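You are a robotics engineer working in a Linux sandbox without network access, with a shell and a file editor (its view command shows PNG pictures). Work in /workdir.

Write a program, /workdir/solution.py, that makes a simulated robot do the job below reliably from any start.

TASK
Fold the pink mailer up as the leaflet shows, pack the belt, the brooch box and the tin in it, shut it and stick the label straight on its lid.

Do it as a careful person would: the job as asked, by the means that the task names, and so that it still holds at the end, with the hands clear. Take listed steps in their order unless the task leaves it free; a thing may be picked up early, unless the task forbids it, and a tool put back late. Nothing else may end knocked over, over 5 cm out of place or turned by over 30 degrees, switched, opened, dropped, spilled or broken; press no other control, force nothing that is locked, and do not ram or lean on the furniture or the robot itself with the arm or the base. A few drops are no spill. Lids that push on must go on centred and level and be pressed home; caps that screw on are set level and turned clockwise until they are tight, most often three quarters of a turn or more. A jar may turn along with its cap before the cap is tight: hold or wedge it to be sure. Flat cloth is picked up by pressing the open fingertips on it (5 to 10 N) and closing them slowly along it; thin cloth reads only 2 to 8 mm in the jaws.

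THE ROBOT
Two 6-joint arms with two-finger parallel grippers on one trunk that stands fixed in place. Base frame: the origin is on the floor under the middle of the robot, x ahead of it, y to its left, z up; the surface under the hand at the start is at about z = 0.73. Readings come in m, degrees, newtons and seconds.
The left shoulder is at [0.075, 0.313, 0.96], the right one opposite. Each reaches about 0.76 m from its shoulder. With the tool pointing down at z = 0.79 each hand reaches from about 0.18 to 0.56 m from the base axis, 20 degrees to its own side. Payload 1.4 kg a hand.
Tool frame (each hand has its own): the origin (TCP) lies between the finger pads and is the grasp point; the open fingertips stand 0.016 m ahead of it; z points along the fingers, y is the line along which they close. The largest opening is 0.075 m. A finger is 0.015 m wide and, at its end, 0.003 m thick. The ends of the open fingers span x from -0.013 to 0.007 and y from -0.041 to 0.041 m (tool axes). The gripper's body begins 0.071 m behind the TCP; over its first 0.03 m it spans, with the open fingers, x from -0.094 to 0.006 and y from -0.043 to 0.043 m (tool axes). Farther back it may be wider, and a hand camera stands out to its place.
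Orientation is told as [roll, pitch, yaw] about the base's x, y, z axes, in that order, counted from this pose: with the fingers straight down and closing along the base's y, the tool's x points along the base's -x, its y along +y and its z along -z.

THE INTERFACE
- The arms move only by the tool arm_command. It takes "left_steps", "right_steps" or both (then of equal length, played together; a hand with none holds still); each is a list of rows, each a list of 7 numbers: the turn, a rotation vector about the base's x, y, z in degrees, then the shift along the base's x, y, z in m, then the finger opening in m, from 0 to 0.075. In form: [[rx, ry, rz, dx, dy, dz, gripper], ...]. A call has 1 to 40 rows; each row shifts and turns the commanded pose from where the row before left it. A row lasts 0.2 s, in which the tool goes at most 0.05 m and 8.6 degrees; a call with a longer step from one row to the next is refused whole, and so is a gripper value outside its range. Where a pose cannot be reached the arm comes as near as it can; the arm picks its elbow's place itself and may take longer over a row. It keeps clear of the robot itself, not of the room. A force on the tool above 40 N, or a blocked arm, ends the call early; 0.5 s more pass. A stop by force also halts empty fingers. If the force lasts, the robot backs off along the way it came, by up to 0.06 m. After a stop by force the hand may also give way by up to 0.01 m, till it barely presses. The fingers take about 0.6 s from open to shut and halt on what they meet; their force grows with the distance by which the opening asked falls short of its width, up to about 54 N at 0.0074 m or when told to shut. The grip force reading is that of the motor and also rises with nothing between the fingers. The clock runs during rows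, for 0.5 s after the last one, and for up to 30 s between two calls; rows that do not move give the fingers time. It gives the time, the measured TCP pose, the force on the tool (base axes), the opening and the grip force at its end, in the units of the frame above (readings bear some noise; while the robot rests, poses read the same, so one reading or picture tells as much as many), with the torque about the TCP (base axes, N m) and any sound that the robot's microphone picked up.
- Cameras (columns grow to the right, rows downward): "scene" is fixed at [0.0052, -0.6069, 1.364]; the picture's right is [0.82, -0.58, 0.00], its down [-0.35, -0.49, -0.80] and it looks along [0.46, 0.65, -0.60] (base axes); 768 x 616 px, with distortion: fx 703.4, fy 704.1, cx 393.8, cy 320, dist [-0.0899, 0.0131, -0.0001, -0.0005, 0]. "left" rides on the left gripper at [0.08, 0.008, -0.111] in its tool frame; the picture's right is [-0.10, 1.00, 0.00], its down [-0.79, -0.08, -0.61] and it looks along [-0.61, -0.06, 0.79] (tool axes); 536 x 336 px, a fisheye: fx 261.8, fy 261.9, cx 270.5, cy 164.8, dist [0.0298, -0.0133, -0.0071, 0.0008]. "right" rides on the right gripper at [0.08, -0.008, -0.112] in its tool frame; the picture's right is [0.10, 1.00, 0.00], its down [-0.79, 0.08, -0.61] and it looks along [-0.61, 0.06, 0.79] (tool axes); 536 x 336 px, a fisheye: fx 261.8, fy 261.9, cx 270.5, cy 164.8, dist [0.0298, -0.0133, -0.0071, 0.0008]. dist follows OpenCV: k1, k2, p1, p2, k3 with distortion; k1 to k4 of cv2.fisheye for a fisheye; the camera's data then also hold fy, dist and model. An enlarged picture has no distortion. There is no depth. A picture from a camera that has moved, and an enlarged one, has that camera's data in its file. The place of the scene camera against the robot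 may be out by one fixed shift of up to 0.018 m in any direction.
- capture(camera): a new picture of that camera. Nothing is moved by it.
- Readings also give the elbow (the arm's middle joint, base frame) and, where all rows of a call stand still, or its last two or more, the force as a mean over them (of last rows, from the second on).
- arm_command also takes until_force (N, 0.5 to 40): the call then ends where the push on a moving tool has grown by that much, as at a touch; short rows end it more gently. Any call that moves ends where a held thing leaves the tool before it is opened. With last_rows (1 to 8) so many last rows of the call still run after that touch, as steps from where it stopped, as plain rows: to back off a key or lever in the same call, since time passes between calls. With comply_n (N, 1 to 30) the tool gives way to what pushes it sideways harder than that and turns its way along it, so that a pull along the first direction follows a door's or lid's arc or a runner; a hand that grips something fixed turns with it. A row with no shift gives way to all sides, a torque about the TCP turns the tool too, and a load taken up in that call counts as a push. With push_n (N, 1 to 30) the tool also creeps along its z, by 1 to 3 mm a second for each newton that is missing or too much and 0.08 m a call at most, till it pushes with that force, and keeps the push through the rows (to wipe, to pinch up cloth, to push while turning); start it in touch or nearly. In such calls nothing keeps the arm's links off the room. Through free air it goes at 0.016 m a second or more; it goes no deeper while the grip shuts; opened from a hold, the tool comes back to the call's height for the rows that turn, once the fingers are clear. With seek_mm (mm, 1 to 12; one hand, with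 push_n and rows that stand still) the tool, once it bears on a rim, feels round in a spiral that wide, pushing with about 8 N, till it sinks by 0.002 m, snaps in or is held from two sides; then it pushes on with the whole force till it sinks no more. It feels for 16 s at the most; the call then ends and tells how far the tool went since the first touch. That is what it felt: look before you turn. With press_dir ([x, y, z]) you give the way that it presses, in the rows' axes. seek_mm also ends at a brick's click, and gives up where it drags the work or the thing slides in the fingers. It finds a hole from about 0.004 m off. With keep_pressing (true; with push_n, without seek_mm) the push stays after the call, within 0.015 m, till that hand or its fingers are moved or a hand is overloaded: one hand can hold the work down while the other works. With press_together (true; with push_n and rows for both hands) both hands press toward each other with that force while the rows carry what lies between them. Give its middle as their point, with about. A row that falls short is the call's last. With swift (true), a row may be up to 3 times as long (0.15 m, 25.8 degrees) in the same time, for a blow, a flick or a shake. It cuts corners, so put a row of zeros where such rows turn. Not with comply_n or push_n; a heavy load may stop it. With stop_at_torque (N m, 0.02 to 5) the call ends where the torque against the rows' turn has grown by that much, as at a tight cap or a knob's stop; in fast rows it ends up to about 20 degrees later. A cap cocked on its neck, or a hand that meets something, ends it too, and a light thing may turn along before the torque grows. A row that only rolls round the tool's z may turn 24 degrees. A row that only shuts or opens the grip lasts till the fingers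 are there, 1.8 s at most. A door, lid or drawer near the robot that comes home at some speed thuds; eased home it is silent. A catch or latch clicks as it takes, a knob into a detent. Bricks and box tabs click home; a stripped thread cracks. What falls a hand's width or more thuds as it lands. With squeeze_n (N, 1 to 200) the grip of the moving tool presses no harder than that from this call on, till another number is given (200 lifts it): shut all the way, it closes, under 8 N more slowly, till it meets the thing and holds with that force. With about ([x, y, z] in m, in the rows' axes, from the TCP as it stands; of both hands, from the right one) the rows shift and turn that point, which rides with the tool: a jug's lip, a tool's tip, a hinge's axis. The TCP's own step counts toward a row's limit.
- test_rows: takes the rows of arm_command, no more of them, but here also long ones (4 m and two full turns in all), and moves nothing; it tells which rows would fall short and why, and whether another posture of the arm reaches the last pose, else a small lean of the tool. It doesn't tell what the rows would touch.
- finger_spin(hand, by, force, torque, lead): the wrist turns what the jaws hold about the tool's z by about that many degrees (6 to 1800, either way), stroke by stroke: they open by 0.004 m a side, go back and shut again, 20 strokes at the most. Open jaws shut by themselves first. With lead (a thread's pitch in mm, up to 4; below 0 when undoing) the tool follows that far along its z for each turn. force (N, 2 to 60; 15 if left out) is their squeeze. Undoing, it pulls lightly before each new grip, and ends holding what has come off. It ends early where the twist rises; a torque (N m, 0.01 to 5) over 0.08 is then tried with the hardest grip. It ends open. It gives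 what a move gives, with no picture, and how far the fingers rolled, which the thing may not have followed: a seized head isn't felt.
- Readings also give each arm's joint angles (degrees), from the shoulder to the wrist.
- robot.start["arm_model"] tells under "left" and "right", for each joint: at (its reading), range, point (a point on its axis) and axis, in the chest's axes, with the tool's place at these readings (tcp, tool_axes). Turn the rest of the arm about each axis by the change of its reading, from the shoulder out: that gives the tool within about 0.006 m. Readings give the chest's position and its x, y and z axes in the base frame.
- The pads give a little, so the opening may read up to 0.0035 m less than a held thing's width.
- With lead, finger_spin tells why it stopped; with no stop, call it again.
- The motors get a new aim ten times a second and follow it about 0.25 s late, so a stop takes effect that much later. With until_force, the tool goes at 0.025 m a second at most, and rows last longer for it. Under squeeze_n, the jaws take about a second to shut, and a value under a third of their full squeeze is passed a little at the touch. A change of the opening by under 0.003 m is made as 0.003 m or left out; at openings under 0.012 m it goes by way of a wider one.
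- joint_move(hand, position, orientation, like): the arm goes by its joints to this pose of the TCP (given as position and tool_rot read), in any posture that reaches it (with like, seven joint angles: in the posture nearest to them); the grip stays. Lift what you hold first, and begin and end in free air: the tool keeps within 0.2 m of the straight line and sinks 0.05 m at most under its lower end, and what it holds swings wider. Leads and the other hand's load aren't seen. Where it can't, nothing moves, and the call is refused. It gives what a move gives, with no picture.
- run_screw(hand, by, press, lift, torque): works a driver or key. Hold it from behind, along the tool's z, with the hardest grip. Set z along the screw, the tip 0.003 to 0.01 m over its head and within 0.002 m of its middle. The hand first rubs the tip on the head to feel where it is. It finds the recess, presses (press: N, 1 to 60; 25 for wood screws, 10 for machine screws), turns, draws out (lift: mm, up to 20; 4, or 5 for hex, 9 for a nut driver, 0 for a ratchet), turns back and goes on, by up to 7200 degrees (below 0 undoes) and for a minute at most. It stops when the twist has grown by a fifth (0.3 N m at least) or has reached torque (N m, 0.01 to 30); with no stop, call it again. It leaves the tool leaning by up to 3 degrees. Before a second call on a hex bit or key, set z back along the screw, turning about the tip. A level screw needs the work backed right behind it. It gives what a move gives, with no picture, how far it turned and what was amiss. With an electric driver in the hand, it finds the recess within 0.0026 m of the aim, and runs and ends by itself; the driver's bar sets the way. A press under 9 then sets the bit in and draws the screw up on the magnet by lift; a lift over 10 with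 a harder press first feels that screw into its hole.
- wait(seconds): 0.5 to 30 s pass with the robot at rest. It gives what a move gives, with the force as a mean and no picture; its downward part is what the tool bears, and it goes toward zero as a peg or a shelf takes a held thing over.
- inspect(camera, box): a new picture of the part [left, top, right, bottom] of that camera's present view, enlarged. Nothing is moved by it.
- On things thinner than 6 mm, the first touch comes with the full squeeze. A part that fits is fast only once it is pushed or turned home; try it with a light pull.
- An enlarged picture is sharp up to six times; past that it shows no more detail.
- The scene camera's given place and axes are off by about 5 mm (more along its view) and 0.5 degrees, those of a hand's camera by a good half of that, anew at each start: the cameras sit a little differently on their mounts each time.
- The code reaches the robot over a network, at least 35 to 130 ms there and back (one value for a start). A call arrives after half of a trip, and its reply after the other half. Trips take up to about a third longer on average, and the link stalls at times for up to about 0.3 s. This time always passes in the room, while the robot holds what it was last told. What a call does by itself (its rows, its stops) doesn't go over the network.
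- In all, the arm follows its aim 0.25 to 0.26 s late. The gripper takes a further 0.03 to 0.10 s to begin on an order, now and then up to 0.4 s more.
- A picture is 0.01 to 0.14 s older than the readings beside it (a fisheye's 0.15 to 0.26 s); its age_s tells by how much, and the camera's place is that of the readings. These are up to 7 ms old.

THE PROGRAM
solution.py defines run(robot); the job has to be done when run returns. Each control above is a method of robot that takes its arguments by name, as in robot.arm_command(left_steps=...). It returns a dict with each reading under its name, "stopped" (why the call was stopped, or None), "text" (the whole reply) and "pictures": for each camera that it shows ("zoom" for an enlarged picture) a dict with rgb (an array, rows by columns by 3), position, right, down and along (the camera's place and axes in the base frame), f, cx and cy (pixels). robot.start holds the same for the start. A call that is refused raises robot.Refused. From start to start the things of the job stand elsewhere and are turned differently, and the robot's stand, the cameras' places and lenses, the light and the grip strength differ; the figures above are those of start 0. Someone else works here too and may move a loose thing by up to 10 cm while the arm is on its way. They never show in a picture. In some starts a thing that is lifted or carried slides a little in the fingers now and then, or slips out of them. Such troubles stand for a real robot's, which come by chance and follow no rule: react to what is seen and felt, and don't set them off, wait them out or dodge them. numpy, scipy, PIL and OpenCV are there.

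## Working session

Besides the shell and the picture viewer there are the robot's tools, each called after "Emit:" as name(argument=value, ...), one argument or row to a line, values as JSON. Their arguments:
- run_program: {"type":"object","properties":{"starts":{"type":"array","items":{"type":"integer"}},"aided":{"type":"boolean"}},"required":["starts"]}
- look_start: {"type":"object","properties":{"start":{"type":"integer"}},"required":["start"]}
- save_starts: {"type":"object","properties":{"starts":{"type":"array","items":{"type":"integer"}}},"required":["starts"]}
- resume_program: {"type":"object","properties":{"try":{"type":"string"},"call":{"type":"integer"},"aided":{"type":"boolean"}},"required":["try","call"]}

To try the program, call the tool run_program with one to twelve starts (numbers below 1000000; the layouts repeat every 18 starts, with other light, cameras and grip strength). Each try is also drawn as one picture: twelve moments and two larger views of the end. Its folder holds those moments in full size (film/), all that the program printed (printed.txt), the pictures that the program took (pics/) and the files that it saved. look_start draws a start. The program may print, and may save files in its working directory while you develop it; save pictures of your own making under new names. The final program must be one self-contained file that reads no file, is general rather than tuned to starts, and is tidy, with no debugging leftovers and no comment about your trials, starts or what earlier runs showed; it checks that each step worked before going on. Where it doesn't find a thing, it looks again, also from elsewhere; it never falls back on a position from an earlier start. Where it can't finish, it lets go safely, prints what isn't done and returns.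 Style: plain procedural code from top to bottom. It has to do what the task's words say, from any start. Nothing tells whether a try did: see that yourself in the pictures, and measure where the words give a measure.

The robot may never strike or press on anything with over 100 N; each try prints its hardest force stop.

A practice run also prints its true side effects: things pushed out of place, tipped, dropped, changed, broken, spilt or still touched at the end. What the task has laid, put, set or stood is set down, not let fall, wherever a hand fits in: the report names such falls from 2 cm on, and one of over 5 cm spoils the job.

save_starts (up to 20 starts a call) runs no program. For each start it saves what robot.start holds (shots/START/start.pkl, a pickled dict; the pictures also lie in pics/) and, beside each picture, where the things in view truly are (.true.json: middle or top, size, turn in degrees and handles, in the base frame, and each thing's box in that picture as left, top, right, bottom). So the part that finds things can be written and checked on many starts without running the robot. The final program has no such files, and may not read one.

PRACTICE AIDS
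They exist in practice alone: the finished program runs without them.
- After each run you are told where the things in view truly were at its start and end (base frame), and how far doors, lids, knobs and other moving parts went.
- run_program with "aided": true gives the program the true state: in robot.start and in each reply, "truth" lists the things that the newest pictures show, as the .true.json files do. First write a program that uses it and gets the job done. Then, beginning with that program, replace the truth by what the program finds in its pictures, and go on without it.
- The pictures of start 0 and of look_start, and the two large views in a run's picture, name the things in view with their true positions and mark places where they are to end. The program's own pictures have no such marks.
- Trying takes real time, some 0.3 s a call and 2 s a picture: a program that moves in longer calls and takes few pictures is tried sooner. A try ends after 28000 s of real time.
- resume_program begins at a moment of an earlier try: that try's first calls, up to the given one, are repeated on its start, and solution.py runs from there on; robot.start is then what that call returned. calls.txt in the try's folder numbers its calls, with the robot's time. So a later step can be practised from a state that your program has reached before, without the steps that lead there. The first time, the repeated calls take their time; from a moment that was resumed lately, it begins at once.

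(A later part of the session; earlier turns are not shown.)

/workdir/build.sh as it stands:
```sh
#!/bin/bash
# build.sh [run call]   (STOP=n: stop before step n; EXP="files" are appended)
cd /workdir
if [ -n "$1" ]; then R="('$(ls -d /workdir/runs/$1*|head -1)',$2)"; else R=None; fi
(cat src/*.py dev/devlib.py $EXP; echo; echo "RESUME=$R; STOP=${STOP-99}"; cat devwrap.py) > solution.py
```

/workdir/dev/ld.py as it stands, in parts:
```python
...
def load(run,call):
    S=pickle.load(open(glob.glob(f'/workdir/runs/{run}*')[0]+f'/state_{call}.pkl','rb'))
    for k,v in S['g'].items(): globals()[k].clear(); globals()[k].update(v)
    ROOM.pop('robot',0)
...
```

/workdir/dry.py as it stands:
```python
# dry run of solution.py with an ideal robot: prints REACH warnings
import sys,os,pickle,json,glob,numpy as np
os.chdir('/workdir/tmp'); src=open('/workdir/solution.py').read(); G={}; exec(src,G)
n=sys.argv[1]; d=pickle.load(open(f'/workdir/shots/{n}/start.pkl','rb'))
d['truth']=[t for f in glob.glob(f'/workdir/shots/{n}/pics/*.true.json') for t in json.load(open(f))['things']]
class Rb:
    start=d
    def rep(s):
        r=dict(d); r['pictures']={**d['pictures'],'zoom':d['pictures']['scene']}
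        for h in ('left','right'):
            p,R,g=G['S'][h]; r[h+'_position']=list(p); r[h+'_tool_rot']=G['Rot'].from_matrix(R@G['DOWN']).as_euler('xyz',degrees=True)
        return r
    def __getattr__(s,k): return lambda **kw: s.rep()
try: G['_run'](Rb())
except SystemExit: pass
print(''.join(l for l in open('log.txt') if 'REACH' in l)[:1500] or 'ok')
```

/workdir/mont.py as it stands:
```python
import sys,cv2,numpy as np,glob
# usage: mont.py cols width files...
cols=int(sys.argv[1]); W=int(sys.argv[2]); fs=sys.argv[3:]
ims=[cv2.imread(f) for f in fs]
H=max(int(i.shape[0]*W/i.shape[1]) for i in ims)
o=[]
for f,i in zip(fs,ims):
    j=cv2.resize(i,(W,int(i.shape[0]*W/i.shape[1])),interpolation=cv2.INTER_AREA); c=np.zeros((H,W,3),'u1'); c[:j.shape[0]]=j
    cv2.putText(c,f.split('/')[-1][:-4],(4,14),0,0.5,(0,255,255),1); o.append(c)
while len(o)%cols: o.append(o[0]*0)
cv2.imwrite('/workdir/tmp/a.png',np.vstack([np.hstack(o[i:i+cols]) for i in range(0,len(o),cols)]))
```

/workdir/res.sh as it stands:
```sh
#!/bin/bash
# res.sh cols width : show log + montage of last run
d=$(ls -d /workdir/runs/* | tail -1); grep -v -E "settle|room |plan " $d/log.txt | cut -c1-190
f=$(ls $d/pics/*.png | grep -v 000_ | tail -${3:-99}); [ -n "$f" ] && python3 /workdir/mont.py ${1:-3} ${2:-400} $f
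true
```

```bash
cd /workdir; cat src/80_pack.py src/99_run.py dev/devlib.py devwrap.py dev/dry.py
```

```text
# ---------------------------------------------------------------- packing

# Each thing's width in the jaws, the hand's tilt, where it is set down and to which X it is then pushed.
GOODS = {"brooch box": dict(width=50, tilt=38, spot=(20, 24), push=42),
         "belt": dict(width=52, tilt=36, spot=(-21, 21), push=-38),
         "tin": dict(width=46, tilt=24, spot=(-1, -17), push=None)}
THINGS = {}
GRIP_HEIGHT = 6.0


def is_packed(name):
    x, y, z = in_mailer(THINGS[name]["foot"])
    return abs(x) < 60 and abs(y) < 36 and z < 25


def pack_paths(name):
    """Ways down onto a thing, each with the pose in which the hand then sets it down."""
    goods, thing = GOODS[name], THINGS[name]
    square = [wrap(thing["yaw"] - MAILER["yaw"] + a) for a in (0, 180)]
    for more in (0, 6, 12, 20):
        tilt = goods["tilt"] + more
        R = slanted(tilt, 90)
        down = pose(on_mailer(goods["spot"][0], goods["spot"][1] + tilt / 12, CARD + GRIP_HEIGHT), slanted(min(tilt, goods["tilt"] + 8), 90))
        for spin in square if name == "brooch box" else sorted(range(-180, 180, 15), key=abs):
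            T = turn(spin * UP)
            way = pose(thing["foot"] + GRIP_HEIGHT * UP + T @ along_mailer(0, tilt / 12, 0), T @ R, 75)
            yield [shifted(way, 50 * UP), shifted(way, 18 * UP), way, down]


def pack(name):
    hand, goods = "left", GOODS[name]
    width, (x, y) = goods["width"], goods["spot"]
    look_for(name)
    STATE["at work on"] = ("tray",)
    *path, down = roomiest(hand, pack_paths(name), [])
    enter(hand, path)
    move({hand: path[1]}, speed=12)
    settle(hand)
    snap(hand); things()  #dev
    move({hand: path[2]}, speed=4, rest=0)
    held = shifted(path[2], gap=width, shut=0)
    move({hand: held}, rest=5, squeeze_n=20)
    snap(hand); show(hand, f"grip {read_gap(hand):.1f}")  #dev
    if abs(read_gap(hand) - width + 1) > 4:
        raise Failed(f"the {name} was not gripped squarely")
    move({hand: shifted(held, 45 * UP)}, speed=10, rest=0)
    STATE["at work on"] = ()
    down = dict(held, p=down["p"], R=down["R"])
    enter(hand, [shifted(down, along_mailer(0, -8, 85)), shifted(down, 55 * UP), down], bulk=24)
    settle(hand)
    snap(hand); show(hand, f"over {read_gap(hand):.1f}")  #dev
    if read_gap(hand) < width - 12:
        raise Failed(f"the {name} slipped out of the fingers")
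    move({hand: [shifted(down, 55 * UP), shifted(down, 8 * UP)]}, speed=8, rest=0)
    move({hand: shifted(down, -1 * UP, force=-2 * UP)}, speed=2, push=1)
    snap(hand); show(hand, "down"); things()  #dev
    free = pose(down["p"], down["R"], width + 6)
    move({hand: [free, free, shifted(free, 24 * UP)]}, speed=6, rest=0, squeeze_n=200)
    if goods["push"]:
        s = np.sign(goods["push"])
        behind = pose(down["p"] + along_mailer(-s * (width / 2 + 11), 0, 1), down["R"])
        end = shifted(behind, along_mailer(goods["push"] - x + s * 8, 0, 0))
        move({hand: [shifted(free, 24 * UP, gap=0), shifted(behind, 23 * UP)]}, speed=10, rest=0)
        move({hand: [behind, end, end, shifted(end, along_mailer(-s * 6, 0, 0))]}, speed=5, rest=0)
    way = ARM[hand]["aim"]
    release(hand, [way, shifted(way, along_mailer(0, -6, 80 - in_mailer(way["p"])[2]))])
    snap(hand); things()  #dev


# ---------------------------------------------------------------- the lid

def pinch_lid(hand):
    """Take the upright lid by its edge, over its flat wing."""
    s = SIDE[hand]
    across, up, _ = panel_axes("lid")

    def path(pitch, y, flip):
        way = pose(on_mailer(*on_panel("lid", s * 63, y)), tool(-s * cos(pitch) * across - sin(pitch) * up, flip * up), 36)
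        return [shifted(way, -82 * way["R"][:, 2]), shifted(way, -40 * way["R"][:, 2]), way]

    pinch(hand, roomiest(hand, (path(pitch, y, flip) for pitch, y in ((22, 146), (30, 145), (38, 143)) for flip in (1, -1)),
                         [folded({"tuck": 100}, ("lid", hand + " lid wing"))]))
    bear(hand, 10)


def pinch_tuck(hand):
    """Take the folded tuck flap, and so keep the lid upright."""
    s = SIDE[hand]
    across, along, face = panel_axes("tuck")

    def path(slant, flip):
        z = -s * sin(slant) * across - cos(slant) * along
        way = pose(on_mailer(*on_panel("tuck", s * 35, 240)), tool(z, flip * cross(z, face)), 30)
        return [shifted(way, -62 * way["R"][:, 2]), way]

    pinch(hand, roomiest(hand, (path(slant, flip) for slant in (45, 35, 55, 25, 65) for flip in (1, -1)),
                         [folded(without=("tuck",))]))
    bear(hand, 6, on_mailer(*on_panel("lid", s * 20, 218.5)))


def tuck_is_folded():
    return fold("tuck") > 52


def wing_is_folded(hand):
    return fold(hand + " lid wing") > 86.5


def fold_tuck_and_left_wing():
    """The tuck flap is left short of square, so that its spring will hold the lid shut."""
    pinch_lid("right")
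    look("lid", "tuck", "left lid wing")
    if not tuck_is_folded():
        fold_flap("left", "tuck", (-30, 218.5), 122, (6, 3), 45)
        look("lid", "tuck")
    if tuck_is_folded() and not wing_is_folded("left"):
        fold_flap("left", "left lid wing", (-77.5, 168), 165 if fold("left lid wing") < 70 else 170, (2.3, 1.2))


def fold_right_wing():
    pinch_tuck("left")
    look("lid", "tuck", "right lid wing")
    fold_flap("right", "right lid wing", (77.5, 168), 165 if fold("right lid wing") < 70 else 170, (2.6, 1.2))


def shut_path(swing, flip, first_tilt):
    """One finger bends the tuck flap in, the other leads the lid down behind it and presses it home."""
    hinge = on_panel("lid", 0, 115)

    def ray(angle):
        return vec(0, -sin(angle), cos(angle))

    def way(behind, tilt, gap, force):
        R = tool(cos(swing) * ray(180 + tilt) - sin(swing) * X_AXIS, flip * X_AXIS)
        return pose(on_mailer(*(behind + gap / 2 * ray(90 + tilt))), R, gap, along_mailer(0, *force))

    def both(lid, tuck, tilt, force, wider=0.0, rise=0.0):
        corner = hinge + 103.5 * ray(lid)
        ahead = corner + 37 * ray(lid + tuck) + CARD / 2 * ray(lid + tuck - 90)
        line, back = ray(90 + tilt), ray(lid - 90)
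        gap = wider + (CARD / 2 - (ahead - corner) @ back) / (-line @ back)
        return way(ahead - gap * line + rise * UP, tilt, gap, force)

    def one(lid, tilt, gap, force=3.5):
        return way(hinge + 72 * ray(lid) + CARD / 2 * ray(lid - 90), tilt, gap, (0, -force))

    tuck = fold("tuck")
    return [both(0, tuck, first_tilt, (0, 0), 10, 35), both(0, tuck, first_tilt, (0, 0), 10, 6), both(0, tuck, first_tilt, (0, 0), 8),
            both(0, 90, first_tilt, (0, -4), 6), both(0, 105, first_tilt, (0.3, -4.5), 5), both(2, 122, first_tilt, (0.3, -4.5)),
            *(both(lid, np.interp(lid, (0, 60), (122, 114)), np.interp(lid, (0, 60), (first_tilt, 30)),
                   (-np.interp(lid, (15, 40), (2, 0)), np.interp(lid, (15, 45), (-4.5, -2.5))))
              for lid in (10, 20, 30, 40, 50, 58, 64, 69)),
            one(71, 15, 44), one(74, 0, 48), one(82, 0, 52), one(90, 0, 52), one(90, 0, 52, 9)]


def lid_is_shut():
    return fold("lid") + fold("back wall") > 174


def shut_lid():
    path = roomiest("right", (shut_path(swing, flip, tilt) for tilt in (-14, -6) for swing in (0, 15, 30) for flip in (1, -1)), [])
    enter("right", path)
    move({"right": path[1]}, speed=8)
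    settle("right")
    for first, last in ((2, 6), (6, 8), (8, 11), (11, 14), (14, 16), (16, 18), (18, 19)):
        move({"right": path[first:last]}, speed=7, push=2)
        closeup(); show("right", f"lid {read_gap('right'):.1f}")  #dev
    release("right", [slack(path[-1]), slack(path[-1], 150)])
    MAILER["folds"].update({"lid": 90.0, "tuck": 90.0})


# ---------------------------------------------------------------- the label

LABEL_SPOT, LID_TOP = 23.0, 62.5


def label_is_on():
    x, y, z = in_mailer(THINGS["label"]["foot"])
    return abs(x - LABEL_SPOT) < 25 and abs(y) < 16 and abs(z - LID_TOP) < 8


def label_axes(yaw, pitch, swing, flip):
    """Tool axes with the jaws' plane sloping down along a label."""
    T = turn(yaw * UP) @ turn(-pitch * X_AXIS)
    z = T @ vec(-sin(swing), cos(swing), 0)
    return axes(z, flip * cross(z, T[:, 2]))


def label_paths():
    """Ways onto the label's free end, each with the poses in which its far end, and then all of it, meets the lid."""
    label = THINGS["label"]
    grip = label["foot"] + turn(label["yaw"] * UP) @ vec(0, -25, 4)
    for swing in (0, 15, -15, 30, -30, 45):
        for pitch in (32, 40, 26):
            for flip in (1, -1):
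                way = pose(grip, label_axes(label["yaw"], pitch, swing, flip), 24)
                R = label_axes(MAILER["yaw"], pitch, swing, flip)
                yield [shifted(way, -35 * way["R"][:, 2]), way,
                       *(pose(on_mailer(LABEL_SPOT - 1, 36 - 62 * cos(a), LID_TOP + 62 * sin(a)), R) for a in np.linspace(pitch + 4, 8, 5))]


def stick_label():
    look_for("label")
    STATE["at work on"] = ("feeder", "label")
    ready, grip, *lay = roomiest("right", label_paths(), [])
    STATE["at work on"] = ()
    enter("right", [ready, grip])
    settle("right")
    snap("right")  #dev
    move({"right": grip}, speed=5)
    settle("right")
    held = shifted(grip, gap=0.0)
    move({"right": held}, rest=4, squeeze_n=200)
    snap("right"); lab("shut")  #dev
    ARM["right"]["way_out"] = []
    move({"right": shifted(held, 62 * UP)}, speed=3)
    snap("right"); lab("lifted")  #dev
    ROOM.pop("label", None)
    travel("right", shifted(lay[0], 25 * UP), bulk=10)
    settle("right")
    closeup(130); lab("over")  #dev
    move({"right": lay}, speed=3)
    free = shifted(lay[-1], 3 * UP, gap=10.0)
    out = [free, shifted(free, along_mailer(0, -30, 0)), shifted(free, along_mailer(0, -45, 30))]
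    hold("left", [(LABEL_SPOT, 22, LID_TOP)], out[::2], [], 6, (24, 0))
    move({"right": free}, rest=3)
    move({"right": out[1]}, speed=2, rest=0)
    move({"right": out[2]}, rest=0)
    go_home("right")
    first = ARM["left"]["aim"]
    for y in (8, -6, -20, -32, 33):
        way, last = shifted(first, along_mailer(0, y - 22, 0)), ARM["left"]["aim"]
        move({"left": [slack(last), slack(last, 7), slack(way, 7)]}, speed=6, rest=0)
        ARM["left"]["way_out"] = [slack(way), slack(way, 8), slack(way, 25)]
        land("left", way)
    release("left")
    closeup(130); lab("end")  #dev
    look_for("label")


# ---------------------------------------------------------------- the job

def repeat(step, is_done, panels, tries):
    """Work at a step, look at what came of it, and go on till it is done."""
    for _ in range(tries):
        if is_done():
            return
        try:
            step()
        except Failed as trouble:
            print("Trouble:", trouble)
            note("TROUBLE", trouble)  #dev
        withdraw()
        look(*panels)
    if not is_done():
        raise Failed("it did not work in several tries")


def get_ready():
    calibrate()
    survey()


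def do_front_wall():
    repeat(raise_front_wall, lambda: fold("front wall") > 72, ["front wall"], 7)


def do_back_wall():
    repeat(raise_back_wall, lambda: fold("back wall") > 70, ["front wall", "back wall", "lid"], 7)


def do_right_ears():
    ears = ["right front ear", "right back ear"]
    repeat(fold_right_ears, lambda: all(map(ear_is_in, ears)), ["front wall", "back wall", *ears], 3)


def do_left_ear():
    repeat(fold_left_front_ear, lambda: ear_is_in("left front ear"), ["front wall", "back wall", "left front ear"], 3)


def do_left_side():
    repeat(fold_left_side, lambda: side_is_locked("left"), ["back wall", "left back ear", *side_panels("left")], 3)


def do_right_side():
    repeat(fold_right_side, lambda: side_is_locked("right"), side_panels("right"), 3)


def do_packing():
    for name in GOODS:
        for _ in range(4):
            try:
                pack(name)
            except Failed as trouble:
                print("Trouble:", trouble)
                note("TROUBLE", trouble)  #dev
                withdraw()
            look_for(name, on_mailer(*GOODS[name]["spot"], CARD))
            if is_packed(name):
                break
        else:
            raise Failed(f"the {name} is not in the mailer")
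    withdraw()
    look("lid")


def do_left_flaps():
    repeat(fold_tuck_and_left_wing, lambda: tuck_is_folded() and wing_is_folded("left"), ["lid", "tuck", "left lid wing"], 4)


def do_right_wing():
    repeat(fold_right_wing, lambda: wing_is_folded("right"), ["lid", "tuck", "right lid wing"], 3)


def do_lid():
    repeat(shut_lid, lid_is_shut, ["lid", "tuck"], 2)


def do_label():
    repeat(stick_label, label_is_on, [], 2)


STEPS = [get_ready, do_front_wall, do_back_wall, do_right_ears, do_left_ear, do_left_side, do_right_side, do_packing,
         do_left_flaps, do_right_wing, do_lid, do_label]

import json, time, pickle, os
np.set_printoptions(suppress=True,linewidth=200,precision=1)
LOG=open('log.txt','w'); T_START=time.time()
def note(*a):
    print(globals()['WRAP'].n if 'WRAP' in globals() else '',*[round(float(x),1) if isinstance(x,(float,np.floating)) else x for x in a],file=LOG); LOG.flush()
TRUTH={}; T0={}
def absorb(r):
    for t in r.get('truth',[]) if isinstance(r,dict) else []:
        TRUTH[t['name'].replace('pink mailer ','').replace(' flap','')]=dict(t,n=globals()['WRAP'].n)
def tstr():
    n=max([t['n'] for t in TRUTH.values()],default=0); T={k:t for k,t in TRUTH.items() if t['n']>=n-1}; s=''
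    if 'pink mailer' in T:
        m=T['pink mailer']; s+=f"M{np.round(1000*vec(*m['centre'])).astype(int)} {m['yaw']:.0f} t{m['tilt']} "
    return s+' '.join(f"{''.join(w[0] for w in k.split())}={t['now']:.0f}" for k,t in sorted(T.items()) if 'now' in t and abs(t['now'])>0.5)
def show(h,tag='',finger=0):
    p,R=true_pose(h); w=ARM[h]['aim']
    note(tag,h[0],'aim',in_mailer(w['p']+finger*w['gap']/2*w['R'][:,1]),'is',in_mailer(p+finger*read_gap(h)/2*R[:,1]),tstr())
DATA=open('views.pkl','wb')
def keep(kind,views,**more):
    pickle.dump(dict(kind=kind,n=WRAP.n,views=[{k:v for k,v in w.items() if k not in('pink','hidden')} for w in views],truth=dict(TRUTH),T0=dict(T0),
        MAILER=pickle.loads(pickle.dumps(MAILER)),ARM={h:dict(ARM[h]) for h in HANDS},ROOM=dict(ROOM),THINGS=dict(THINGS),**more),DATA); DATA.flush()
def snap(*cams):
    keep('snap',[take(c) for c in cams])
def zoom(P,half):
    c=dict(STATE['robot'].start['pictures']['scene']); c['eye'],c['axes']=given_pose(c)
    u,v=project(c,P); a=half*c['f']/np.linalg.norm(P-c['eye'])
    return STATE['robot'].inspect(camera='scene',box=[int(max(0,u-a*1.25)),int(max(0,v-a)),int(min(767,u+a*1.25)),int(min(615,v+a))])
def closeup(half=260): return zoom(on_mailer(0,20,50),half)
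def centre(name): return 1000*vec(*TRUTH[name]['centre'])+T0.get('d',0)*vec(1,1,0)+(MAILER['place'][2]-730)*UP
def things(): note(*[f"{n}{in_mailer(centre(n)).round()} {TRUTH[n]['yaw']:.0f} t{TRUTH[n]['tilt']}" for n in GOODS if n in TRUTH])
def lab(tag=''):
    t=TRUTH.get('label'); note(tag,'label',in_mailer(centre('label')),'from tip',(centre('label')-true_pose('right')[0]).round(),t['yaw']-MAILER['yaw'],t['tilt'],f'gap {read_gap("right"):.1f}')
def true_mailer():
    m=TRUTH['pink mailer']; c=centre('pink mailer')
    return dict(place=vec(c[0],c[1],MAILER['place'][2]),yaw=m['yaw']+T0['y'],folds={k:t['now'] for k,t in TRUTH.items() if 'now' in t})
def fit_mailer(views,names):
    z=closeup()['pictures']['zoom']; keep('look',views,names=names,zoom=z); was=dict(MAILER); MAILER.update(true_mailer())
    note('LOOK',len(views),'moved',((MAILER['place']-was['place'])@turn(was['yaw']*UP))[:2],MAILER['yaw']-was['yaw'],tstr())
def true_things():
    for n in (*GOODS,'label'):
        if n in TRUTH: THINGS[n]=dict(foot=centre(n)-(8 if n in GOODS else -0.5)*UP,yaw=TRUTH[n]['yaw'])
def find_things(views):
    m=TRUTH['pink mailer']; T0.update(d=MAILER['place']-1000*vec(*m['centre']),y=MAILER['yaw']-m['yaw']); note('frame',T0)
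    z=closeup(300)['pictures']['zoom']; STATE['robot'].capture(camera='scene'); keep('survey',views,zoom=z); true_things()
    ROOM['tray']=(centre('order tray')+5*UP,TRUTH['order tray']['yaw'],vec(55,130,11))
    ROOM['feeder']=(centre('label feeder'),TRUTH['label feeder']['yaw'],vec(60,59,38)); ROOM['label']=(centre('label'),TRUTH['label']['yaw'],vec(28,38,1))
    note({k:TRUTH.get(k) for k in('mailer leaflet','order tray')})
    if 'mailer leaflet' in TRUTH:
        t=TRUTH['mailer leaflet']; ROOM['leaflet']=(centre('mailer leaflet'),t['yaw'],500*vec(*t['size']))
def look_for(name,near=None):
    hand='right' if name=='label' else 'left'; P=THINGS[name]['foot'] if near is None else near
    if name=='label' and 'label' not in ROOM: P=on_mailer(23,0,62)
    out=unit((P-SHOULDER[hand])*(1,1,0))
    v=view_from(hand,[P+h*UP-d*out for h,d in((240,50),(240,100),(240,150),(280,60),(240,200),(200,250))],P)
    keep('thing',[v] if v else [],name=name); was=THINGS[name]['foot']; true_things(); note('thing',name,'moved',THINGS[name]['foot']-was,in_mailer(THINGS[name]['foot']))

def run(robot):
    import traceback
    out=open('replies.pkl','wb')
    class W:
        Refused=getattr(robot,'Refused',Exception); n=0
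        start=dict(robot.start)
        def __getattr__(s,k):
            def f(**kw):
                W.n+=1
                r=getattr(robot,k)(**kw); absorb(r)
                pickle.dump((W.n,k,kw,{a:b for a,b in r.items() if a!='pictures' or W.n<200}),out); out.flush()
                return r
            return f
    globals()['WRAP']=W; w=W(); first=0
    if RESUME:
        S=pickle.load(open(f'{RESUME[0]}/state_{RESUME[1]}.pkl','rb')); W.n=RESUME[1]; W.start=S['start']
        for k,v in S['g'].items(): globals()[k].clear(); globals()[k].update(v)
        STATE['robot']=w; first=S['i']
    else: start_arms(w); absorb(W.start)
    pickle.dump((W.n,'start',{},W.start),out)
    def save(i):
        g={k:dict(globals()[k]) for k in('ARM','MAILER','ROOM','STATE','T0','TRUTH','THINGS')}; g['STATE'].pop('robot')
        pickle.dump(dict(i=i,g=g,start=W.start),open(f'state_{W.n}.pkl','wb'))
    plain=look
    def saving_look(*names):
        plain(*names)
        if not any(ARM[h]['way_out'] for h in HANDS): save(W.i); note('saved')
    globals()['look']=saving_look
    for i,step in enumerate(STEPS+[None]):
        if i<first: continue
        W.i=i; save(i)
        note('=====',i,getattr(step,'__name__',''),f"t={STATE['reply']['time']:.0f} real={time.time()-T_START:.0f}")
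        if step is None or i>=STOP: break
        try: step()
        except Exception as e:
            note('EXC',''.join(traceback.format_exc().splitlines(True)[-8:])); print('FAILED',step.__name__,repr(e)); return
# dry run: python3 dev/dry.py LAYOUT[,LAYOUT..] [first [last]]  or  RUN:CALL [last];  V=1 explains each plan
import sys,os,pickle,time
exec(open('/workdir/dev/lib.py').read()); exec(open('/workdir/dev/layouts.py').read())
V=os.environ.get('V'); OUT=[]
def note(*a):
    if isinstance(a[0],str) and a[0] in('room','plan','hold','no plan at','TROUBLE','no view','place','drag to'):
        if V: print(' ',*[round(x) if isinstance(x,float) and x<1e9 else x for x in a])
        elif a[0] in('room','plan','hold'): OUT.append(f'{a[0][0]}{a[1][0].upper()}{a[2]:.0f}')
        else: OUT.append(' '.join(str(round(x) if isinstance(x,float) else x) for x in a))
def closeup(*a): pass
snap=pause=things=lab=settle=fit_mailer=find_things=calibrate=closeup
tstr=lambda:''
[exec(open('/workdir/'+f).read(),globals()) for f in os.environ.get('EXP','').split()]
if V: exec(open('/workdir/dev/explain.py').read())
def take(h): return {'x':1}
def look_for(name,near=None):
    if near is not None: THINGS[name]['foot']=near
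    if name=='label' and 'label' not in ROOM: THINGS[name]['foot']=on_mailer(23,0,62)
class Rb:
    start=pickle.load(open('/workdir/shots/16/start.pkl','rb'))
def play(ways,**o):
    for way in ways:
        for h in way: row_to(h,way[h])
    w={h:ARM[h]['aim'] for h in HANDS}; STATE['heard']+='click'
    v=min(room_gaps(h,w[h],[w[other(h)]]).min() for h in ways[0])
    if v<0: OUT.append(f'!!{list(ways[0])}{in_mailer(w[h]["p"]).round()}{v:.0f}')
    return len(ways),None
def true_pose(h): return (ARM[h]['aim']['p'],ARM[h]['aim']['R']) if 'aim' in ARM[h] else read_pose(h)
def read_gap(h): return ARM[h]['aim']['gap'] if 'aim' in ARM[h] else 75
_repeat=repeat
def repeat(step,done,panels,tries):
    for _ in range(tries):
        if done(): return
        step(); withdraw()
        if os.environ.get('LOOK'): look()
        if step is fold_right_ears: MAILER['folds']['back wall']=64
    raise Failed('tries')
if not os.environ.get('LOOK'): look=closeup
def go(first,last):
    for s in STEPS[first:last]:
        t=time.time(); OUT.clear()
        if V: print('--',s.__name__)
        try: s()
        except Failed as e: print('  ',s.__name__,*OUT,'FAILED',e); break
        print('  ',s.__name__,*OUT,f'({time.time()-t:.0f}s)',flush=True)
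if ':' in sys.argv[1]:
    run,call=sys.argv[1].split(':')
    S=pickle.load(open(glob.glob(f'/workdir/runs/{run}*')[0]+f'/state_{call}.pkl','rb'))
    for k,v in S['g'].items():
        if k in globals(): globals()[k].clear(); globals()[k].update(v)
    STATE['robot']=Rb(); go(S['i'],int(sys.argv[2]) if len(sys.argv)>2 else 99)
else:
  for i in map(int,sys.argv[1].split(',')):
    start_arms(Rb()); set_layout(i); print('layout',i,MAIL[i])
    for h in HANDS: row_to(h,home(h))
    STATE['table edge']=outline_points()[:,0].min()-8
    x,y,a=TRAY[i]
    for n,d,b in(('belt',-80,0),('brooch box',0,4),('tin',80,0)): THINGS[n]=dict(foot=vec(x,y,736)+turn(a*UP)@vec(0,d,0),yaw=a+b)
    THINGS['label']=dict(foot=vec(*LAB[i][:2],805.5),yaw=LAB[i][2])
    go(1,int(sys.argv[2]) if len(sys.argv)>2 else 99)
```

```bash
cd /workdir; cat dev/layouts.py dev/lib.py r.sh dev/explain.py dev/brief.py; cat tmp/d1.txt tmp/d2.txt | cut -c1-220 | tail -80; ls shots/13 shots/13/pics; python3 -c "
import json
for i in (13,2,14):
    import glob
    f=glob.glob(f'shots/{i}/pics/*scene*.true.json')[0]
    d=json.load(open(f))
    for t in (d if isinstance(d,list) else d.get('things',d)):
        if 'leaflet' in t['name'] or 'feeder' in t['name'] or 'tray' in t['name'] or 'label'==t['name']: print(i,t)
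"
```

```text
MAIL=[(393,-79,-114),(470,-51,-54),(272,52,-105),(342,-30,-108),(344,-44,-98),(410,-113,-86),(333,-42,-52),(461,-117,-95),(501,-44,-52),(297,-24,-96),(330,-8,-109),(459,-152,-127),(312,-157,-88),(347,-66,-88),(433,-158,-78),(377,-116,-81),(414,-95,-99),(442,-47,-81)]
LAB=[(451,-351,-120),(540,-382,-89),(340,-265,-69),(427,-259,-116),(395,-343,-86),(438,-447,-64),(377,-314,-119),(489,-442,-93),(479,-348,-80),(390,-288,-75),(421,-247,-110),(475,-451,-90),(313,-470,-100),(414,-302,-121),(428,-461,-113),(462,-370,-107),(493,-339,-94),(542,-240,-121)]
TRAY=[(507,307,26),(492,320,66),(234,425,-145),(355,376,-5),(495,359,-43),(452,270,-96),(512,315,-64),(619,247,-1),(525,375,40),(396,373,131),(526,326,79),(547,226,-64),(357,217,-90),(389,281,-87),(393,213,3),(535,200,-4),(440,311,-96),(658,333,81)]
EDGE=[232,290,121,187,204,275,148,324,316,159,174,276,179,214,286,235,272,300]
def set_layout(i):
    x,y,a=MAIL[i]; MAILER.update(place=vec(x,y,730),yaw=float(a),folds={})
    x,y,a=LAB[i]; ROOM['feeder']=(vec(x,y,767)+turn(a*UP)@vec(0,45,0),a,vec(60,59,38)); ROOM['label']=(vec(x,y,805),a,vec(28,38,1))
    x,y,a=TRAY[i]; ROOM['tray']=(vec(x,y,741),a,vec(55,130,11))
import glob,sys
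exec(''.join(open(f).read() for f in sorted(glob.glob('/workdir/src/*.py'))))
np.set_printoptions(suppress=True,linewidth=200,precision=1)
def note(*a): pass
def show(*a): pass
#!/bin/bash
/workdir/res.sh "$@" | sed -E 's/ ([lr](be|fe|iw|ow|wt)|fw|bw)=-?[0-9]+//g; s/ t0//; s/ moved \[[^]]*\]//; /lag /s/ [lr] aim .*\] M/ M/; s/ +/ /g'
def describe(w):
    z=w['R'][:,2]@turn(MAILER['yaw']*UP); x=w['R'][:,0]@turn(MAILER['yaw']*UP)
    return f"p{in_mailer(w['p']).round()} tilt{np.degrees(np.arccos(-z[2])):.0f} head{np.degrees(np.arctan2(z[1],z[0])):.0f} cam{np.degrees(np.arctan2(x[1],x[0])):.0f} gap{w['gap']:.0f}"
def terms(hand,w,shapes,beside=None):
    o=as_commanded(hand,w); b=arm_balls(hand,w); beside=[ARM[other(hand)]['aim']] if beside is None else beside
    c=np.max([CARD_ROOM-card_gaps(b,f) for f in shapes],0) if shapes else np.zeros(1)
    return f"ik{min(inverse(hand,w['p'],w['R'])[1],inverse(hand,o['p'],o['R'])[1]):.0f} room{room_gaps(hand,w,[]).min():.0f} +hands{room_gaps(hand,w,beside).min():.0f} cardshort{c.max():.0f}@{GRIPPER[min(c.argmax(),len(GRIPPER)-1),:3].round()}"
import os
V=os.environ.get('V')
_plan=plan
def plan(hand,knots,beside=None):
    ways=_plan(hand,knots,beside)
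    for i,(k,w) in enumerate(zip(knots,ways)):
        if V or i in(0,len(ways)-1): print('   ',i,describe(w),terms(hand,w,k['shapes'],beside))
    return ways
_press_on=press_on
def press_on(hand,way,force):
    print('    press',describe(way),terms(hand,way,[folded()])); _press_on(hand,way,force)
_roomiest=roomiest
def roomiest(hand,paths,shapes=None,beside=None):
    paths=list(paths); sh=[folded()] if shapes is None else shapes
    try: p=_roomiest(hand,paths,shapes,beside); show=[p]
    except Failed: p=None; show=paths[:6]
    for q in show:
        w=max(q,key=lambda w:crowding(hand,w,sh,beside)); print('    worst',describe(w),terms(hand,w,sh,beside))
    if p is None: raise Failed("no room")
    return p
_knot_costs=knot_costs
def knot_costs(hand,k,beside=None):
    r=_knot_costs(hand,k,beside)
    if not len(r[0]):
        st=np.flatnonzero(k['only']); print('   no stance at',k['point'],'of',len(st))
        for i in st[::max(1,len(st)//5)][:6]:
            w=knot_pose(k,i); print('      ',describe(w),terms(hand,w,k['shapes'],beside))
    return r
_travel=travel
def travel(hand,goal,**k):
    try: _travel(hand,goal,**k)
    except Failed:
        for w in(ARM[hand]['aim'],goal): print('   travel',describe(w),terms(hand,w,[folded()]),clearance(hand,w),inverse(hand,w['p'],w['R'])[0])
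        raise
import sys,re
for f in sys.argv[1:]:
    for l in open(f):
        l=l.rstrip()
        if l.startswith('layout'): print('\n'+l,end=' ')
        else:
            l=re.sub(r' \(\d+s\)| 730\.','',l).strip().replace('do_','')
            l=re.sub(r' [rph][LR](\d+)\b',lambda m:m[0] if int(m[1])>(600 if m[0][1]=='p' else 150) else '',l)
            l=re.sub(r'(place \d+ \[[^]]*\] -?\d+ -?\d+) \1',r'\1',l); l=re.sub(r'place \d ?\[[^]]*\] -90 \d+','',l)
            if len(l.split())>1: print('|',re.sub(' +',' ',l),end=' ')
print()
   do_left_side pL323 rL34 (5s)
   do_right_side place 6 [350.  45. 730.] -90 18 rR19 (1s)
   do_packing rL0 rL0 rL0 (1s)
   do_left_flaps rR85 pL8 pL42 (9s)
   do_right_wing rL97 pR58 (5s)
   do_lid rR0 (0s)
   do_label rR0 hL0 (2s)
layout 7 (461, -117, -95)
   do_front_wall rR0 rR0 hL373 (1s)
   do_back_wall place 157 [ 396.2 -135.   730. ] -90 25 rR0 place 157 [ 396.2 -135.   730. ] -90 25 rLinf FAILED there is no room for the left hand to work
layout 8 (501, -44, -52)
   do_front_wall drag to [465. -44. 730.] -72 rR4 rR0 rR0 hL5 (2s)
layout 9 (297, -24, -96)
   do_front_wall drag to [333.   6. 730.] -106 rL4 rR0 rR1 hL5 (9s)
   do_back_wall place 33 [358.  15. 730.] -98 15 rR0 place 33 [358.  15. 730.] -98 15 rL0 rL0 hR125 hR32 (5s)
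   do_right_ears place 23 [334.  15. 730.] -90 16 rL0 pR169 pR462 (12s)
   do_left_ear place 23 [334.  15. 730.] -90 16 rR0 pL76 (7s)
   do_left_side pL315 rL185 (4s)
   do_right_side place 12 [342.  45. 730.] -90 16 rR19 (1s)
   do_packing rL0 rL0 rL16 (1s)
   do_left_flaps rR108 pL8 pL42 (8s)
   do_right_wing rL113 pR61 (5s)
   do_lid rR1 (0s)
   do_label rRinf FAILED there is no room for the right hand to work
layout 10 (330, -8, -109)
   do_front_wall rR0 rR0 hL7 !!['right'][-58. -43. 101.]-0 (4s)
   do_back_wall place 28 [342.  45. 730.] -98 17 rR0 place 28 [342.  45. 730.] -98 17 rL0 rL2 hR176 hR0 (5s)
   do_right_ears place 6 [350.  45. 730.] -90 21 rL0 pR162 pR423 (10s)
   do_left_ear place 6 [350.  45. 730.] -90 21 rR0 pL51 (6s)
   do_left_side pL333 rL57 (5s)
   do_right_side place 6 [350.  45. 730.] -90 21 rR19 (1s)
   do_packing rL0 rL0 rL0 (1s)
   do_left_flaps rR296 pL8 pL42 (9s)
   do_right_wing rL97 pR61 (5s)
   do_lid rR0 (0s)
   do_label rR0 hL0 (2s)
layout 11 (459, -152, -127)
   do_front_wall rR0 rR0 hLinf FAILED there is no room for the left hand to hold the mailer
layout 12 (312, -157, -88)
   do_front_wall drag to [ 336. -157.  730.] -98 rR4 rR0 rR8 hL316 (7s)
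   do_back_wall place 23 [350. -75. 730.] -98 17 rR0 place 23 [350. -75. 730.] -98 17 rL0 rL0 hR222 hR0 (5s)
   do_right_ears place 23 [350. -75. 730.] -98 17 rL0 pR173 pR130 (11s)
   do_left_ear place 23 [350. -75. 730.] -98 17 rR0 pL65 (5s)
   do_left_side pL323 rL160 (5s)
   do_right_side place 0 [350. -15. 730.] -90 49 rR19 (1s)
   do_packing rL0 rL0 rL0 (1s)
   do_left_flaps rR0 pL0 pL58 (8s)
   do_right_wing rL7 pR47 (5s)
   do_lid rR0 (0s)
   do_label rR327 !!['right'][451. -62.  80.]-1 hL0 FAILED a place is out of the right arm's reach
layout 14 (433, -158, -78)
   do_front_wall rR0 rR0 hL12 (1s)
   do_back_wall place 41 [ 358.1 -165.   730. ] -90 17 rR0 place 41 [ 358.1 -165.   730. ] -90 17 rLinf FAILED there is no room for the left hand to work
layout 15 (377, -116, -81)
   do_front_wall rR0 rR17 hL5 (2s)
   do_back_wall place 87 [ 350. -120.  730.] -106 16 rR0 place 87 [ 350. -120.  730.] -106 16 rL220 rLinf FAILED there is no room for the left hand to work
layout 16 (414, -95, -99)
   do_front_wall rR0 rR0 hL303 (2s)
   do_back_wall place 0 [350. -15. 730.] -90 29 rR0 place 0 [350. -15. 730.] -90 29 rL0 rL0 hR235 hR0 (5s)
   do_right_ears place 0 [350. -15. 730.] -90 32 rL0 pR162 pR157 (11s)
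   do_left_ear place 0 [350. -15. 730.] -90 32 rR0 pL51 (6s)
   do_left_side pL322 rL57 (5s)
   do_right_side place 0 [350. -15. 730.] -90 70 rR19 (1s)
   do_packing rL0 rL0 rL0 (1s)
   do_left_flaps rR0 pL0 pL58 (8s)
   do_right_wing rL7 pR47 (5s)
   do_lid rR0 (0s)
   do_label rR0 hL0 (2s)
layout 17 (442, -47, -81)
   do_front_wall rR0 rR0 hL12 (2s)
   do_back_wall place 30 [371.7 -15.  730. ] -90 27 rR0 place 30 [371.7 -15.  730. ] -90 27 rL0 rL0 hR118 hR0 (5s)
   do_right_ears place 30 [371.7 -15.  730. ] -90 27 rL0 pR150 pR447 (9s)
   do_left_ear place 30 [371.7 -15.  730. ] -90 27 rR0 pL51 (6s)
   do_left_side pL315 rL34 (5s)
   do_right_side place 30 [371.7 -15.  730. ] -90 27 rR19 (0s)
   do_packing rL0 rL0 rL0 (1s)
   do_left_flaps rR0 pL0 pL58 (8s)
   do_right_wing rL38 pR57 (5s)
   do_lid rR0 (0s)
   do_label rR0 hL0 (2s)
shots/13:
pics
start.pkl

shots/13/pics:
000_left.json
000_left.png
000_left.true.json
000_right.json
000_right.png
000_right.true.json
000_scene.json
000_scene.png
000_scene.true.json
13 {'name': 'label', 'centre': [0.414, -0.302, 0.805], 'size': [0.056, 0.076, 0.0], 'yaw': -121.0, 'tilt': 0, 'foot_top_z': [0.805, 0.806], 'box': [523, 244, 553, 269]}
2 {'name': 'label', 'centre': [0.34, -0.265, 0.805], 'size': [0.056, 0.076, 0.0], 'yaw': -69.0, 'tilt': 0, 'foot_top_z': [0.805, 0.806], 'box': [546, 440, 598, 496]}
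2 {'name': 'label feeder', 'centre': [0.382, -0.249, 0.767], 'size': [0.12, 0.118, 0.075], 'yaw': -69.0, 'tilt': 0, 'foot_top_z': [0.73, 0.805], 'box': [534, 401, 632, 494]}
2 {'name': 'order tray', 'centre': [0.234, 0.425, 0.736], 'size': [0.11, 0.26, 0.012], 'yaw': -145.0, 'tilt': 0, 'foot_top_z': [0.73, 0.742], 'box': [274, 144, 409, 241]}
14 {'name': 'label', 'centre': [0.428, -0.461, 0.805], 'size': [0.056, 0.076, 0.0], 'yaw': -113.0, 'tilt': 0, 'foot_top_z': [0.805, 0.806], 'box': [429, 189, 450, 200]}
14 {'name': 'order tray', 'centre': [0.393, 0.213, 0.736], 'size': [0.11, 0.26, 0.012], 'yaw': 3.0, 'tilt': 0, 'foot_top_z': [0.73, 0.742], 'box': [279, 412, 396, 575]}
```

```bash
cd /workdir; cat res.sh; STOP=2 ./build.sh
```

```text
#!/bin/bash
# res.sh cols width : show log + montage of last run
d=$(ls -d /workdir/runs/* | tail -1); grep -v -E "settle|room |plan " $d/log.txt | cut -c1-190
f=$(ls $d/pics/*.png | grep -v 000_ | tail -${3:-99}); [ -n "$f" ] && python3 /workdir/mont.py ${1:-3} ${2:-400} $f
true
```

Emit:
run_program(
  starts=[9,1,16],
  aided=true,
)

```text
start 9: the program ran to its end; ended at 512 s after 391 calls; force stops 0; side effects: none; picture: runs/068_start9/film.png
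truly, at the start (base frame, m): pink mailer middle [0.297, -0.024, 0.731], turned -96.0 degrees; belt middle [0.456, 0.426, 0.744], turned 131.0 degrees; pink mailer inside top [0.301, -0.025, 0.733], turned -96.0 degrees; brooch box middle [0.396, 0.373, 0.744], turned 135.0 degrees; tin middle [0.336, 0.32, 0.744], turned 131.0 degrees; label middle [0.39, -0.288, 0.805], turned -75.0 degrees; label feeder middle [0.433, -0.276, 0.767], turned -75.0 degrees; yellow t-shirt middle [0.535, -0.525, 0.736], its own corners (two of the hem, then the upper outer ends) [[0.369, -0.649, 0.732], [0.701, -0.649, 0.732], [0.604, -0.546, 0.735], [0.466, -0.541, 0.735]], the middle of its top edge [0.535, -0.625, 0.736], 51% lying open; pink mailer left inner wall middle [0.317, 0.161, 0.731], turned to 0.0 degrees (shut 90.0, open 0.0); order tray middle [0.396, 0.373, 0.736], turned 131.0 degrees; pink mailer right inner wall middle [0.277, -0.209, 0.731], turned to 0.0 degrees (shut 90.0, open 0.0); pink mailer left wall top middle [0.313, 0.128, 0.731], turned to 0.0 degrees (shut 90.0, open 0.0); pink mailer left outer wall middle [0.31, 0.094, 0.731], turned to -0.0 degrees (shut 90.0, open 0.0); pink mailer left front ear middle [0.226, 0.093, 0.731], turned to -0.0 degrees (shut 90.0, open 0.0); pink mailer right wall top middle [0.28, -0.176, 0.731], turned to 0.0 degrees (shut 90.0, open 0.0); pink mailer right back ear middle [0.368, -0.141, 0.731], turned to 0.0 degrees (shut 90.0, open 0.0)
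truly, at the end (base frame, m): pink mailer middle [0.339, 0.008, 0.732], turned -99.0 degrees; belt middle [0.456, 0.426, 0.744], turned 131.0 degrees; pink mailer inside top [0.343, 0.007, 0.733], turned -99.0 degrees; brooch box middle [0.396, 0.373, 0.744], turned 135.0 degrees; tin middle [0.336, 0.32, 0.744], turned 131.0 degrees; label middle [0.39, -0.288, 0.805], turned -75.0 degrees; order tray middle [0.396, 0.373, 0.736], turned 131.0 degrees; label feeder middle [0.433, -0.276, 0.767], turned -75.0 degrees; pink mailer right inner wall middle [0.309, -0.176, 0.732], turned to -0.0 degrees (shut 90.0, open 0.0); pink mailer left inner wall middle [0.368, 0.192, 0.732], turned to -0.0 degrees (shut 90.0, open 0.0); pink mailer right wall top middle [0.314, -0.143, 0.732], turned to 0.0 degrees (shut 90.0, open 0.0); pink mailer left wall top middle [0.363, 0.159, 0.732], turned to 0.0 degrees (shut 90.0, open 0.0); pink mailer left front ear middle [0.274, 0.129, 0.736], turned to 0.0 degrees (shut 90.0, open 0.0); pink mailer left outer wall middle [0.358, 0.126, 0.732], turned to 0.0 degrees (shut 90.0, open 0.0); pink mailer right outer wall middle [0.32, -0.109, 0.732], turned to 0.1 degrees (shut 90.0, open 0.0); pink mailer right front ear middle [0.24, -0.086, 0.736], turned to 0.0 degrees (shut 90.0, open 0.0)
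truly, parts that move: pink mailer left inner wall turns from 90 (shut) to 0 (open) degrees: 0 at the start, 0 to 0 on the way, -0 at the end; pink mailer right inner wall turns from 90 (shut) to 0 (open) degrees: 0 at the start, 0 to 0 on the way, -0 at the end; pink mailer left wall top turns from 90 (shut) to 0 (open) degrees: 0 at the start, 0 to 0 on the way, 0 at the end; pink mailer left outer wall turns from 90 (shut) to 0 (open) degrees: -0 at the start, -0 to -0 on the way, 0 at the end; pink mailer left front ear turns from 90 (shut) to 0 (open) degrees: -0 at the start, -0 to -0 on the way, 0 at the end; pink mailer right wall top turns from 90 (shut) to 0 (open) degrees: 0 at the start, 0 to 0 on the way, 0 at the end; pink mailer right back ear turns from 90 (shut) to 0 (open) degrees: 0 at the start, 0 to 0 on the way, 0 at the end; pink mailer right lid wing turns from 90 (shut) to 0 (open) degrees: 0 at the start, 0 to 0.2 on the way, 0.2 at the end
Trouble: the arms cannot make a move: left hand would fall short: row 18, 19 (row 18: the arm would meet the other arm; short by 0.026 m and 1.0 degrees; no clear posture reaches the last pose from here; it does with the tool turned by [-14.0, -2.0, 6.0] degrees about the base axes)
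Trouble: the arms cannot make a move: left hand would fall short: row 18, 19 (row 18: the arm would meet the other arm; short by 0.025 m and 1.0 degrees; no clear posture reaches the last pose from here; it does with the tool turned by [-14.0, -2.0, 6.0] degrees about the base axes)
Trouble: the arms cannot make a move: left hand would fall short: row 18, 19 (row 18: the arm would meet the other arm; short by 0.029 m and 2.0 degrees; no clear posture reaches the last pose from here; it does with the tool turned by [-8.0, -12.0, 5.0] degrees about the base axes)
Trouble: the arms cannot make a move: left hand would fall short: row 18, 19 (row 18: the arm would meet the other arm; short by 0.027 m and 1.0 degrees; no clear posture reaches the last pose from here; it does with the tool turned by [-14.0, -2.0, 6.0] degrees about the base axes)
FAILED do_front_wall Failed('it did not work in several tries')

start 1: the program ran to its end; ended at 369 s after 314 calls; force stops 0; side effects: none; picture: runs/068_start1/film.png
truly, at the start (base frame, m): pink mailer middle [0.47, -0.051, 0.731], turned -54.0 degrees; belt middle [0.566, 0.288, 0.744], turned 66.0 degrees; pink mailer inside top [0.473, -0.048, 0.733], turned -54.0 degrees; brooch box middle [0.492, 0.32, 0.744], turned 70.0 degrees; tin middle [0.419, 0.352, 0.744], turned 66.0 degrees; label middle [0.54, -0.382, 0.805], turned -89.0 degrees; order tray middle [0.492, 0.32, 0.736], turned 66.0 degrees; label feeder middle [0.585, -0.381, 0.767], turned -89.0 degrees; pink mailer right front ear middle [0.467, -0.187, 0.731], turned to -0.0 degrees (shut 90.0, open 0.0); pink mailer front wall middle [0.402, -0.1, 0.731], turned to 0.0 degrees (shut 90.0, open 0.0)
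truly, at the end (base frame, m): pink mailer middle [0.472, -0.049, 0.732], turned -54.0 degrees; belt middle [0.566, 0.288, 0.744], turned 66.0 degrees; pink mailer inside top [0.475, -0.047, 0.733], turned -54.0 degrees; brooch box middle [0.492, 0.32, 0.744], turned 70.0 degrees; tin middle [0.419, 0.352, 0.744], turned 66.0 degrees; label middle [0.54, -0.382, 0.805], turned -89.0 degrees; order tray middle [0.492, 0.32, 0.736], turned 66.0 degrees; pink mailer left inner wall middle [0.361, 0.1, 0.732], turned to -0.0 degrees (shut 90.0, open 0.0); pink mailer right front ear middle [0.489, -0.172, 0.76], turned to -1.1 degrees (shut 90.0, open 0.0); label feeder middle [0.585, -0.381, 0.767], turned -89.0 degrees; pink mailer left wall top middle [0.381, 0.074, 0.732], turned to -0.1 degrees (shut 90.0, open 0.0); pink mailer front wall middle [0.425, -0.084, 0.761], turned to 82.5 degrees (shut 90.0, open 0.0); pink mailer left outer wall middle [0.401, 0.046, 0.732], turned to 0.1 degrees (shut 90.0, open 0.0); pink mailer left back ear middle [0.474, 0.087, 0.732], turned to 0.1 degrees (shut 90.0, open 0.0); pink mailer left front ear middle [0.36, 0.003, 0.76], turned to -1.1 degrees (shut 90.0, open 0.0); pink mailer right outer wall middle [0.542, -0.145, 0.732], turned to 0.1 degrees (shut 90.0, open 0.0)
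truly, parts that move: pink mailer right front ear turns from 90 (shut) to 0 (open) degrees: -0 at the start, -13.6 to -0 on the way, -1.1 at the end; pink mailer front wall turns from 90 (shut) to 0 (open) degrees: 0 at the start, 0 to 141.4 on the way, 82.5 at the end; pink mailer left inner wall turns from 90 (shut) to 0 (open) degrees: 0 at the start, 0 to 0 on the way, -0 at the end; pink mailer left wall top turns from 90 (shut) to 0 (open) degrees: 0 at the start, -0.1 to 0 on the way, -0.1 at the end; pink mailer left outer wall turns from 90 (shut) to 0 (open) degrees: -0 at the start, -0 to 0.3 on the way, 0.1 at the end; pink mailer left back ear turns from 90 (shut) to 0 (open) degrees: 0 at the start, 0 to 0.1 on the way, 0.1 at the end; pink mailer right wall top turns from 90 (shut) to 0 (open) degrees: 0 at the start, 0 to 0 on the way, -0 at the end; pink mailer right outer wall turns from 90 (shut) to 0 (open) degrees: -0 at the start, -0 to 0.9 on the way, 0.1 at the end

start 16: the program ran to its end; ended at 305 s after 271 calls; force stops 0; side effects: none; picture: runs/068_start16/film.png
truly, at the start (base frame, m): pink mailer middle [0.414, -0.095, 0.731], turned -99.0 degrees; belt middle [0.361, 0.319, 0.744], turned -96.0 degrees; pink mailer inside top [0.418, -0.096, 0.733], turned -99.0 degrees; brooch box middle [0.44, 0.311, 0.744], turned -92.0 degrees; tin middle [0.52, 0.304, 0.744], turned -96.0 degrees; label middle [0.493, -0.339, 0.805], turned -94.0 degrees; pink mailer right inner wall middle [0.384, -0.279, 0.731], turned to 0.0 degrees (shut 90.0, open 0.0); order tray middle [0.44, 0.311, 0.736], turned -96.0 degrees; pink mailer right wall top middle [0.389, -0.246, 0.731], turned to 0.0 degrees (shut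 90.0, open 0.0); label feeder middle [0.538, -0.342, 0.767], turned -94.0 degrees; pink mailer right front ear middle [0.314, -0.189, 0.731], turned to -0.0 degrees (shut 90.0, open 0.0); pink mailer right outer wall middle [0.395, -0.213, 0.731], turned to -0.0 degrees (shut 90.0, open 0.0); pink mailer right back ear middle [0.478, -0.216, 0.731], turned to 0.0 degrees (shut 90.0, open 0.0)
truly, at the end (base frame, m): pink mailer middle [0.419, -0.096, 0.731], turned -98.0 degrees; belt middle [0.361, 0.319, 0.744], turned -96.0 degrees; pink mailer inside top [0.423, -0.097, 0.733], turned -98.0 degrees; brooch box middle [0.44, 0.311, 0.744], turned -92.0 degrees; tin middle [0.52, 0.304, 0.744], turned -96.0 degrees; label middle [0.493, -0.339, 0.805], turned -94.0 degrees; pink mailer right inner wall middle [0.393, -0.28, 0.732], turned to -0.0 degrees (shut 90.0, open 0.0); pink mailer right front ear middle [0.345, -0.196, 0.76], turned to -1.0 degrees (shut 90.0, open 0.0); order tray middle [0.44, 0.311, 0.736], turned -96.0 degrees; pink mailer right wall top middle [0.397, -0.248, 0.732], turned to -0.1 degrees (shut 90.0, open 0.0); pink mailer right outer wall middle [0.402, -0.214, 0.732], turned to 0.1 degrees (shut 90.0, open 0.0); label feeder middle [0.538, -0.342, 0.767], turned -94.0 degrees; pink mailer right back ear middle [0.486, -0.215, 0.732], turned to 0.1 degrees (shut 90.0, open 0.0); pink mailer front wall middle [0.36, -0.088, 0.761], turned to 80.2 degrees (shut 90.0, open 0.0); pink mailer left inner wall middle [0.445, 0.088, 0.732], turned to 0.0 degrees (shut 90.0, open 0.0); pink mailer left front ear middle [0.375, 0.02, 0.76], turned to -1.0 degrees (shut 90.0, open 0.0)
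truly, parts that move: pink mailer right inner wall turns from 90 (shut) to 0 (open) degrees: 0 at the start, 0 to 0 on the way, -0 at the end; pink mailer right wall top turns from 90 (shut) to 0 (open) degrees: 0 at the start, -0.1 to 0 on the way, -0.1 at the end; pink mailer right front ear turns from 90 (shut) to 0 (open) degrees: -0 at the start, -5.5 to -0 on the way, -1 at the end; pink mailer right outer wall turns from 90 (shut) to 0 (open) degrees: -0 at the start, -0 to 0.4 on the way, 0.1 at the end; pink mailer right back ear turns from 90 (shut) to 0 (open) degrees: 0 at the start, 0 to 0.1 on the way, 0.1 at the end; pink mailer left inner wall turns from 90 (shut) to 0 (open) degrees: 0 at the start, 0 to 0 on the way, 0 at the end; pink mailer left front ear turns from 90 (shut) to 0 (open) degrees: -0 at the start, -5.5 to -0 on the way, -1 at the end; pink mailer left wall top turns from 90 (shut) to 0 (open) degrees: 0 at the start, 0 to 0 on the way, 0 at the end
```

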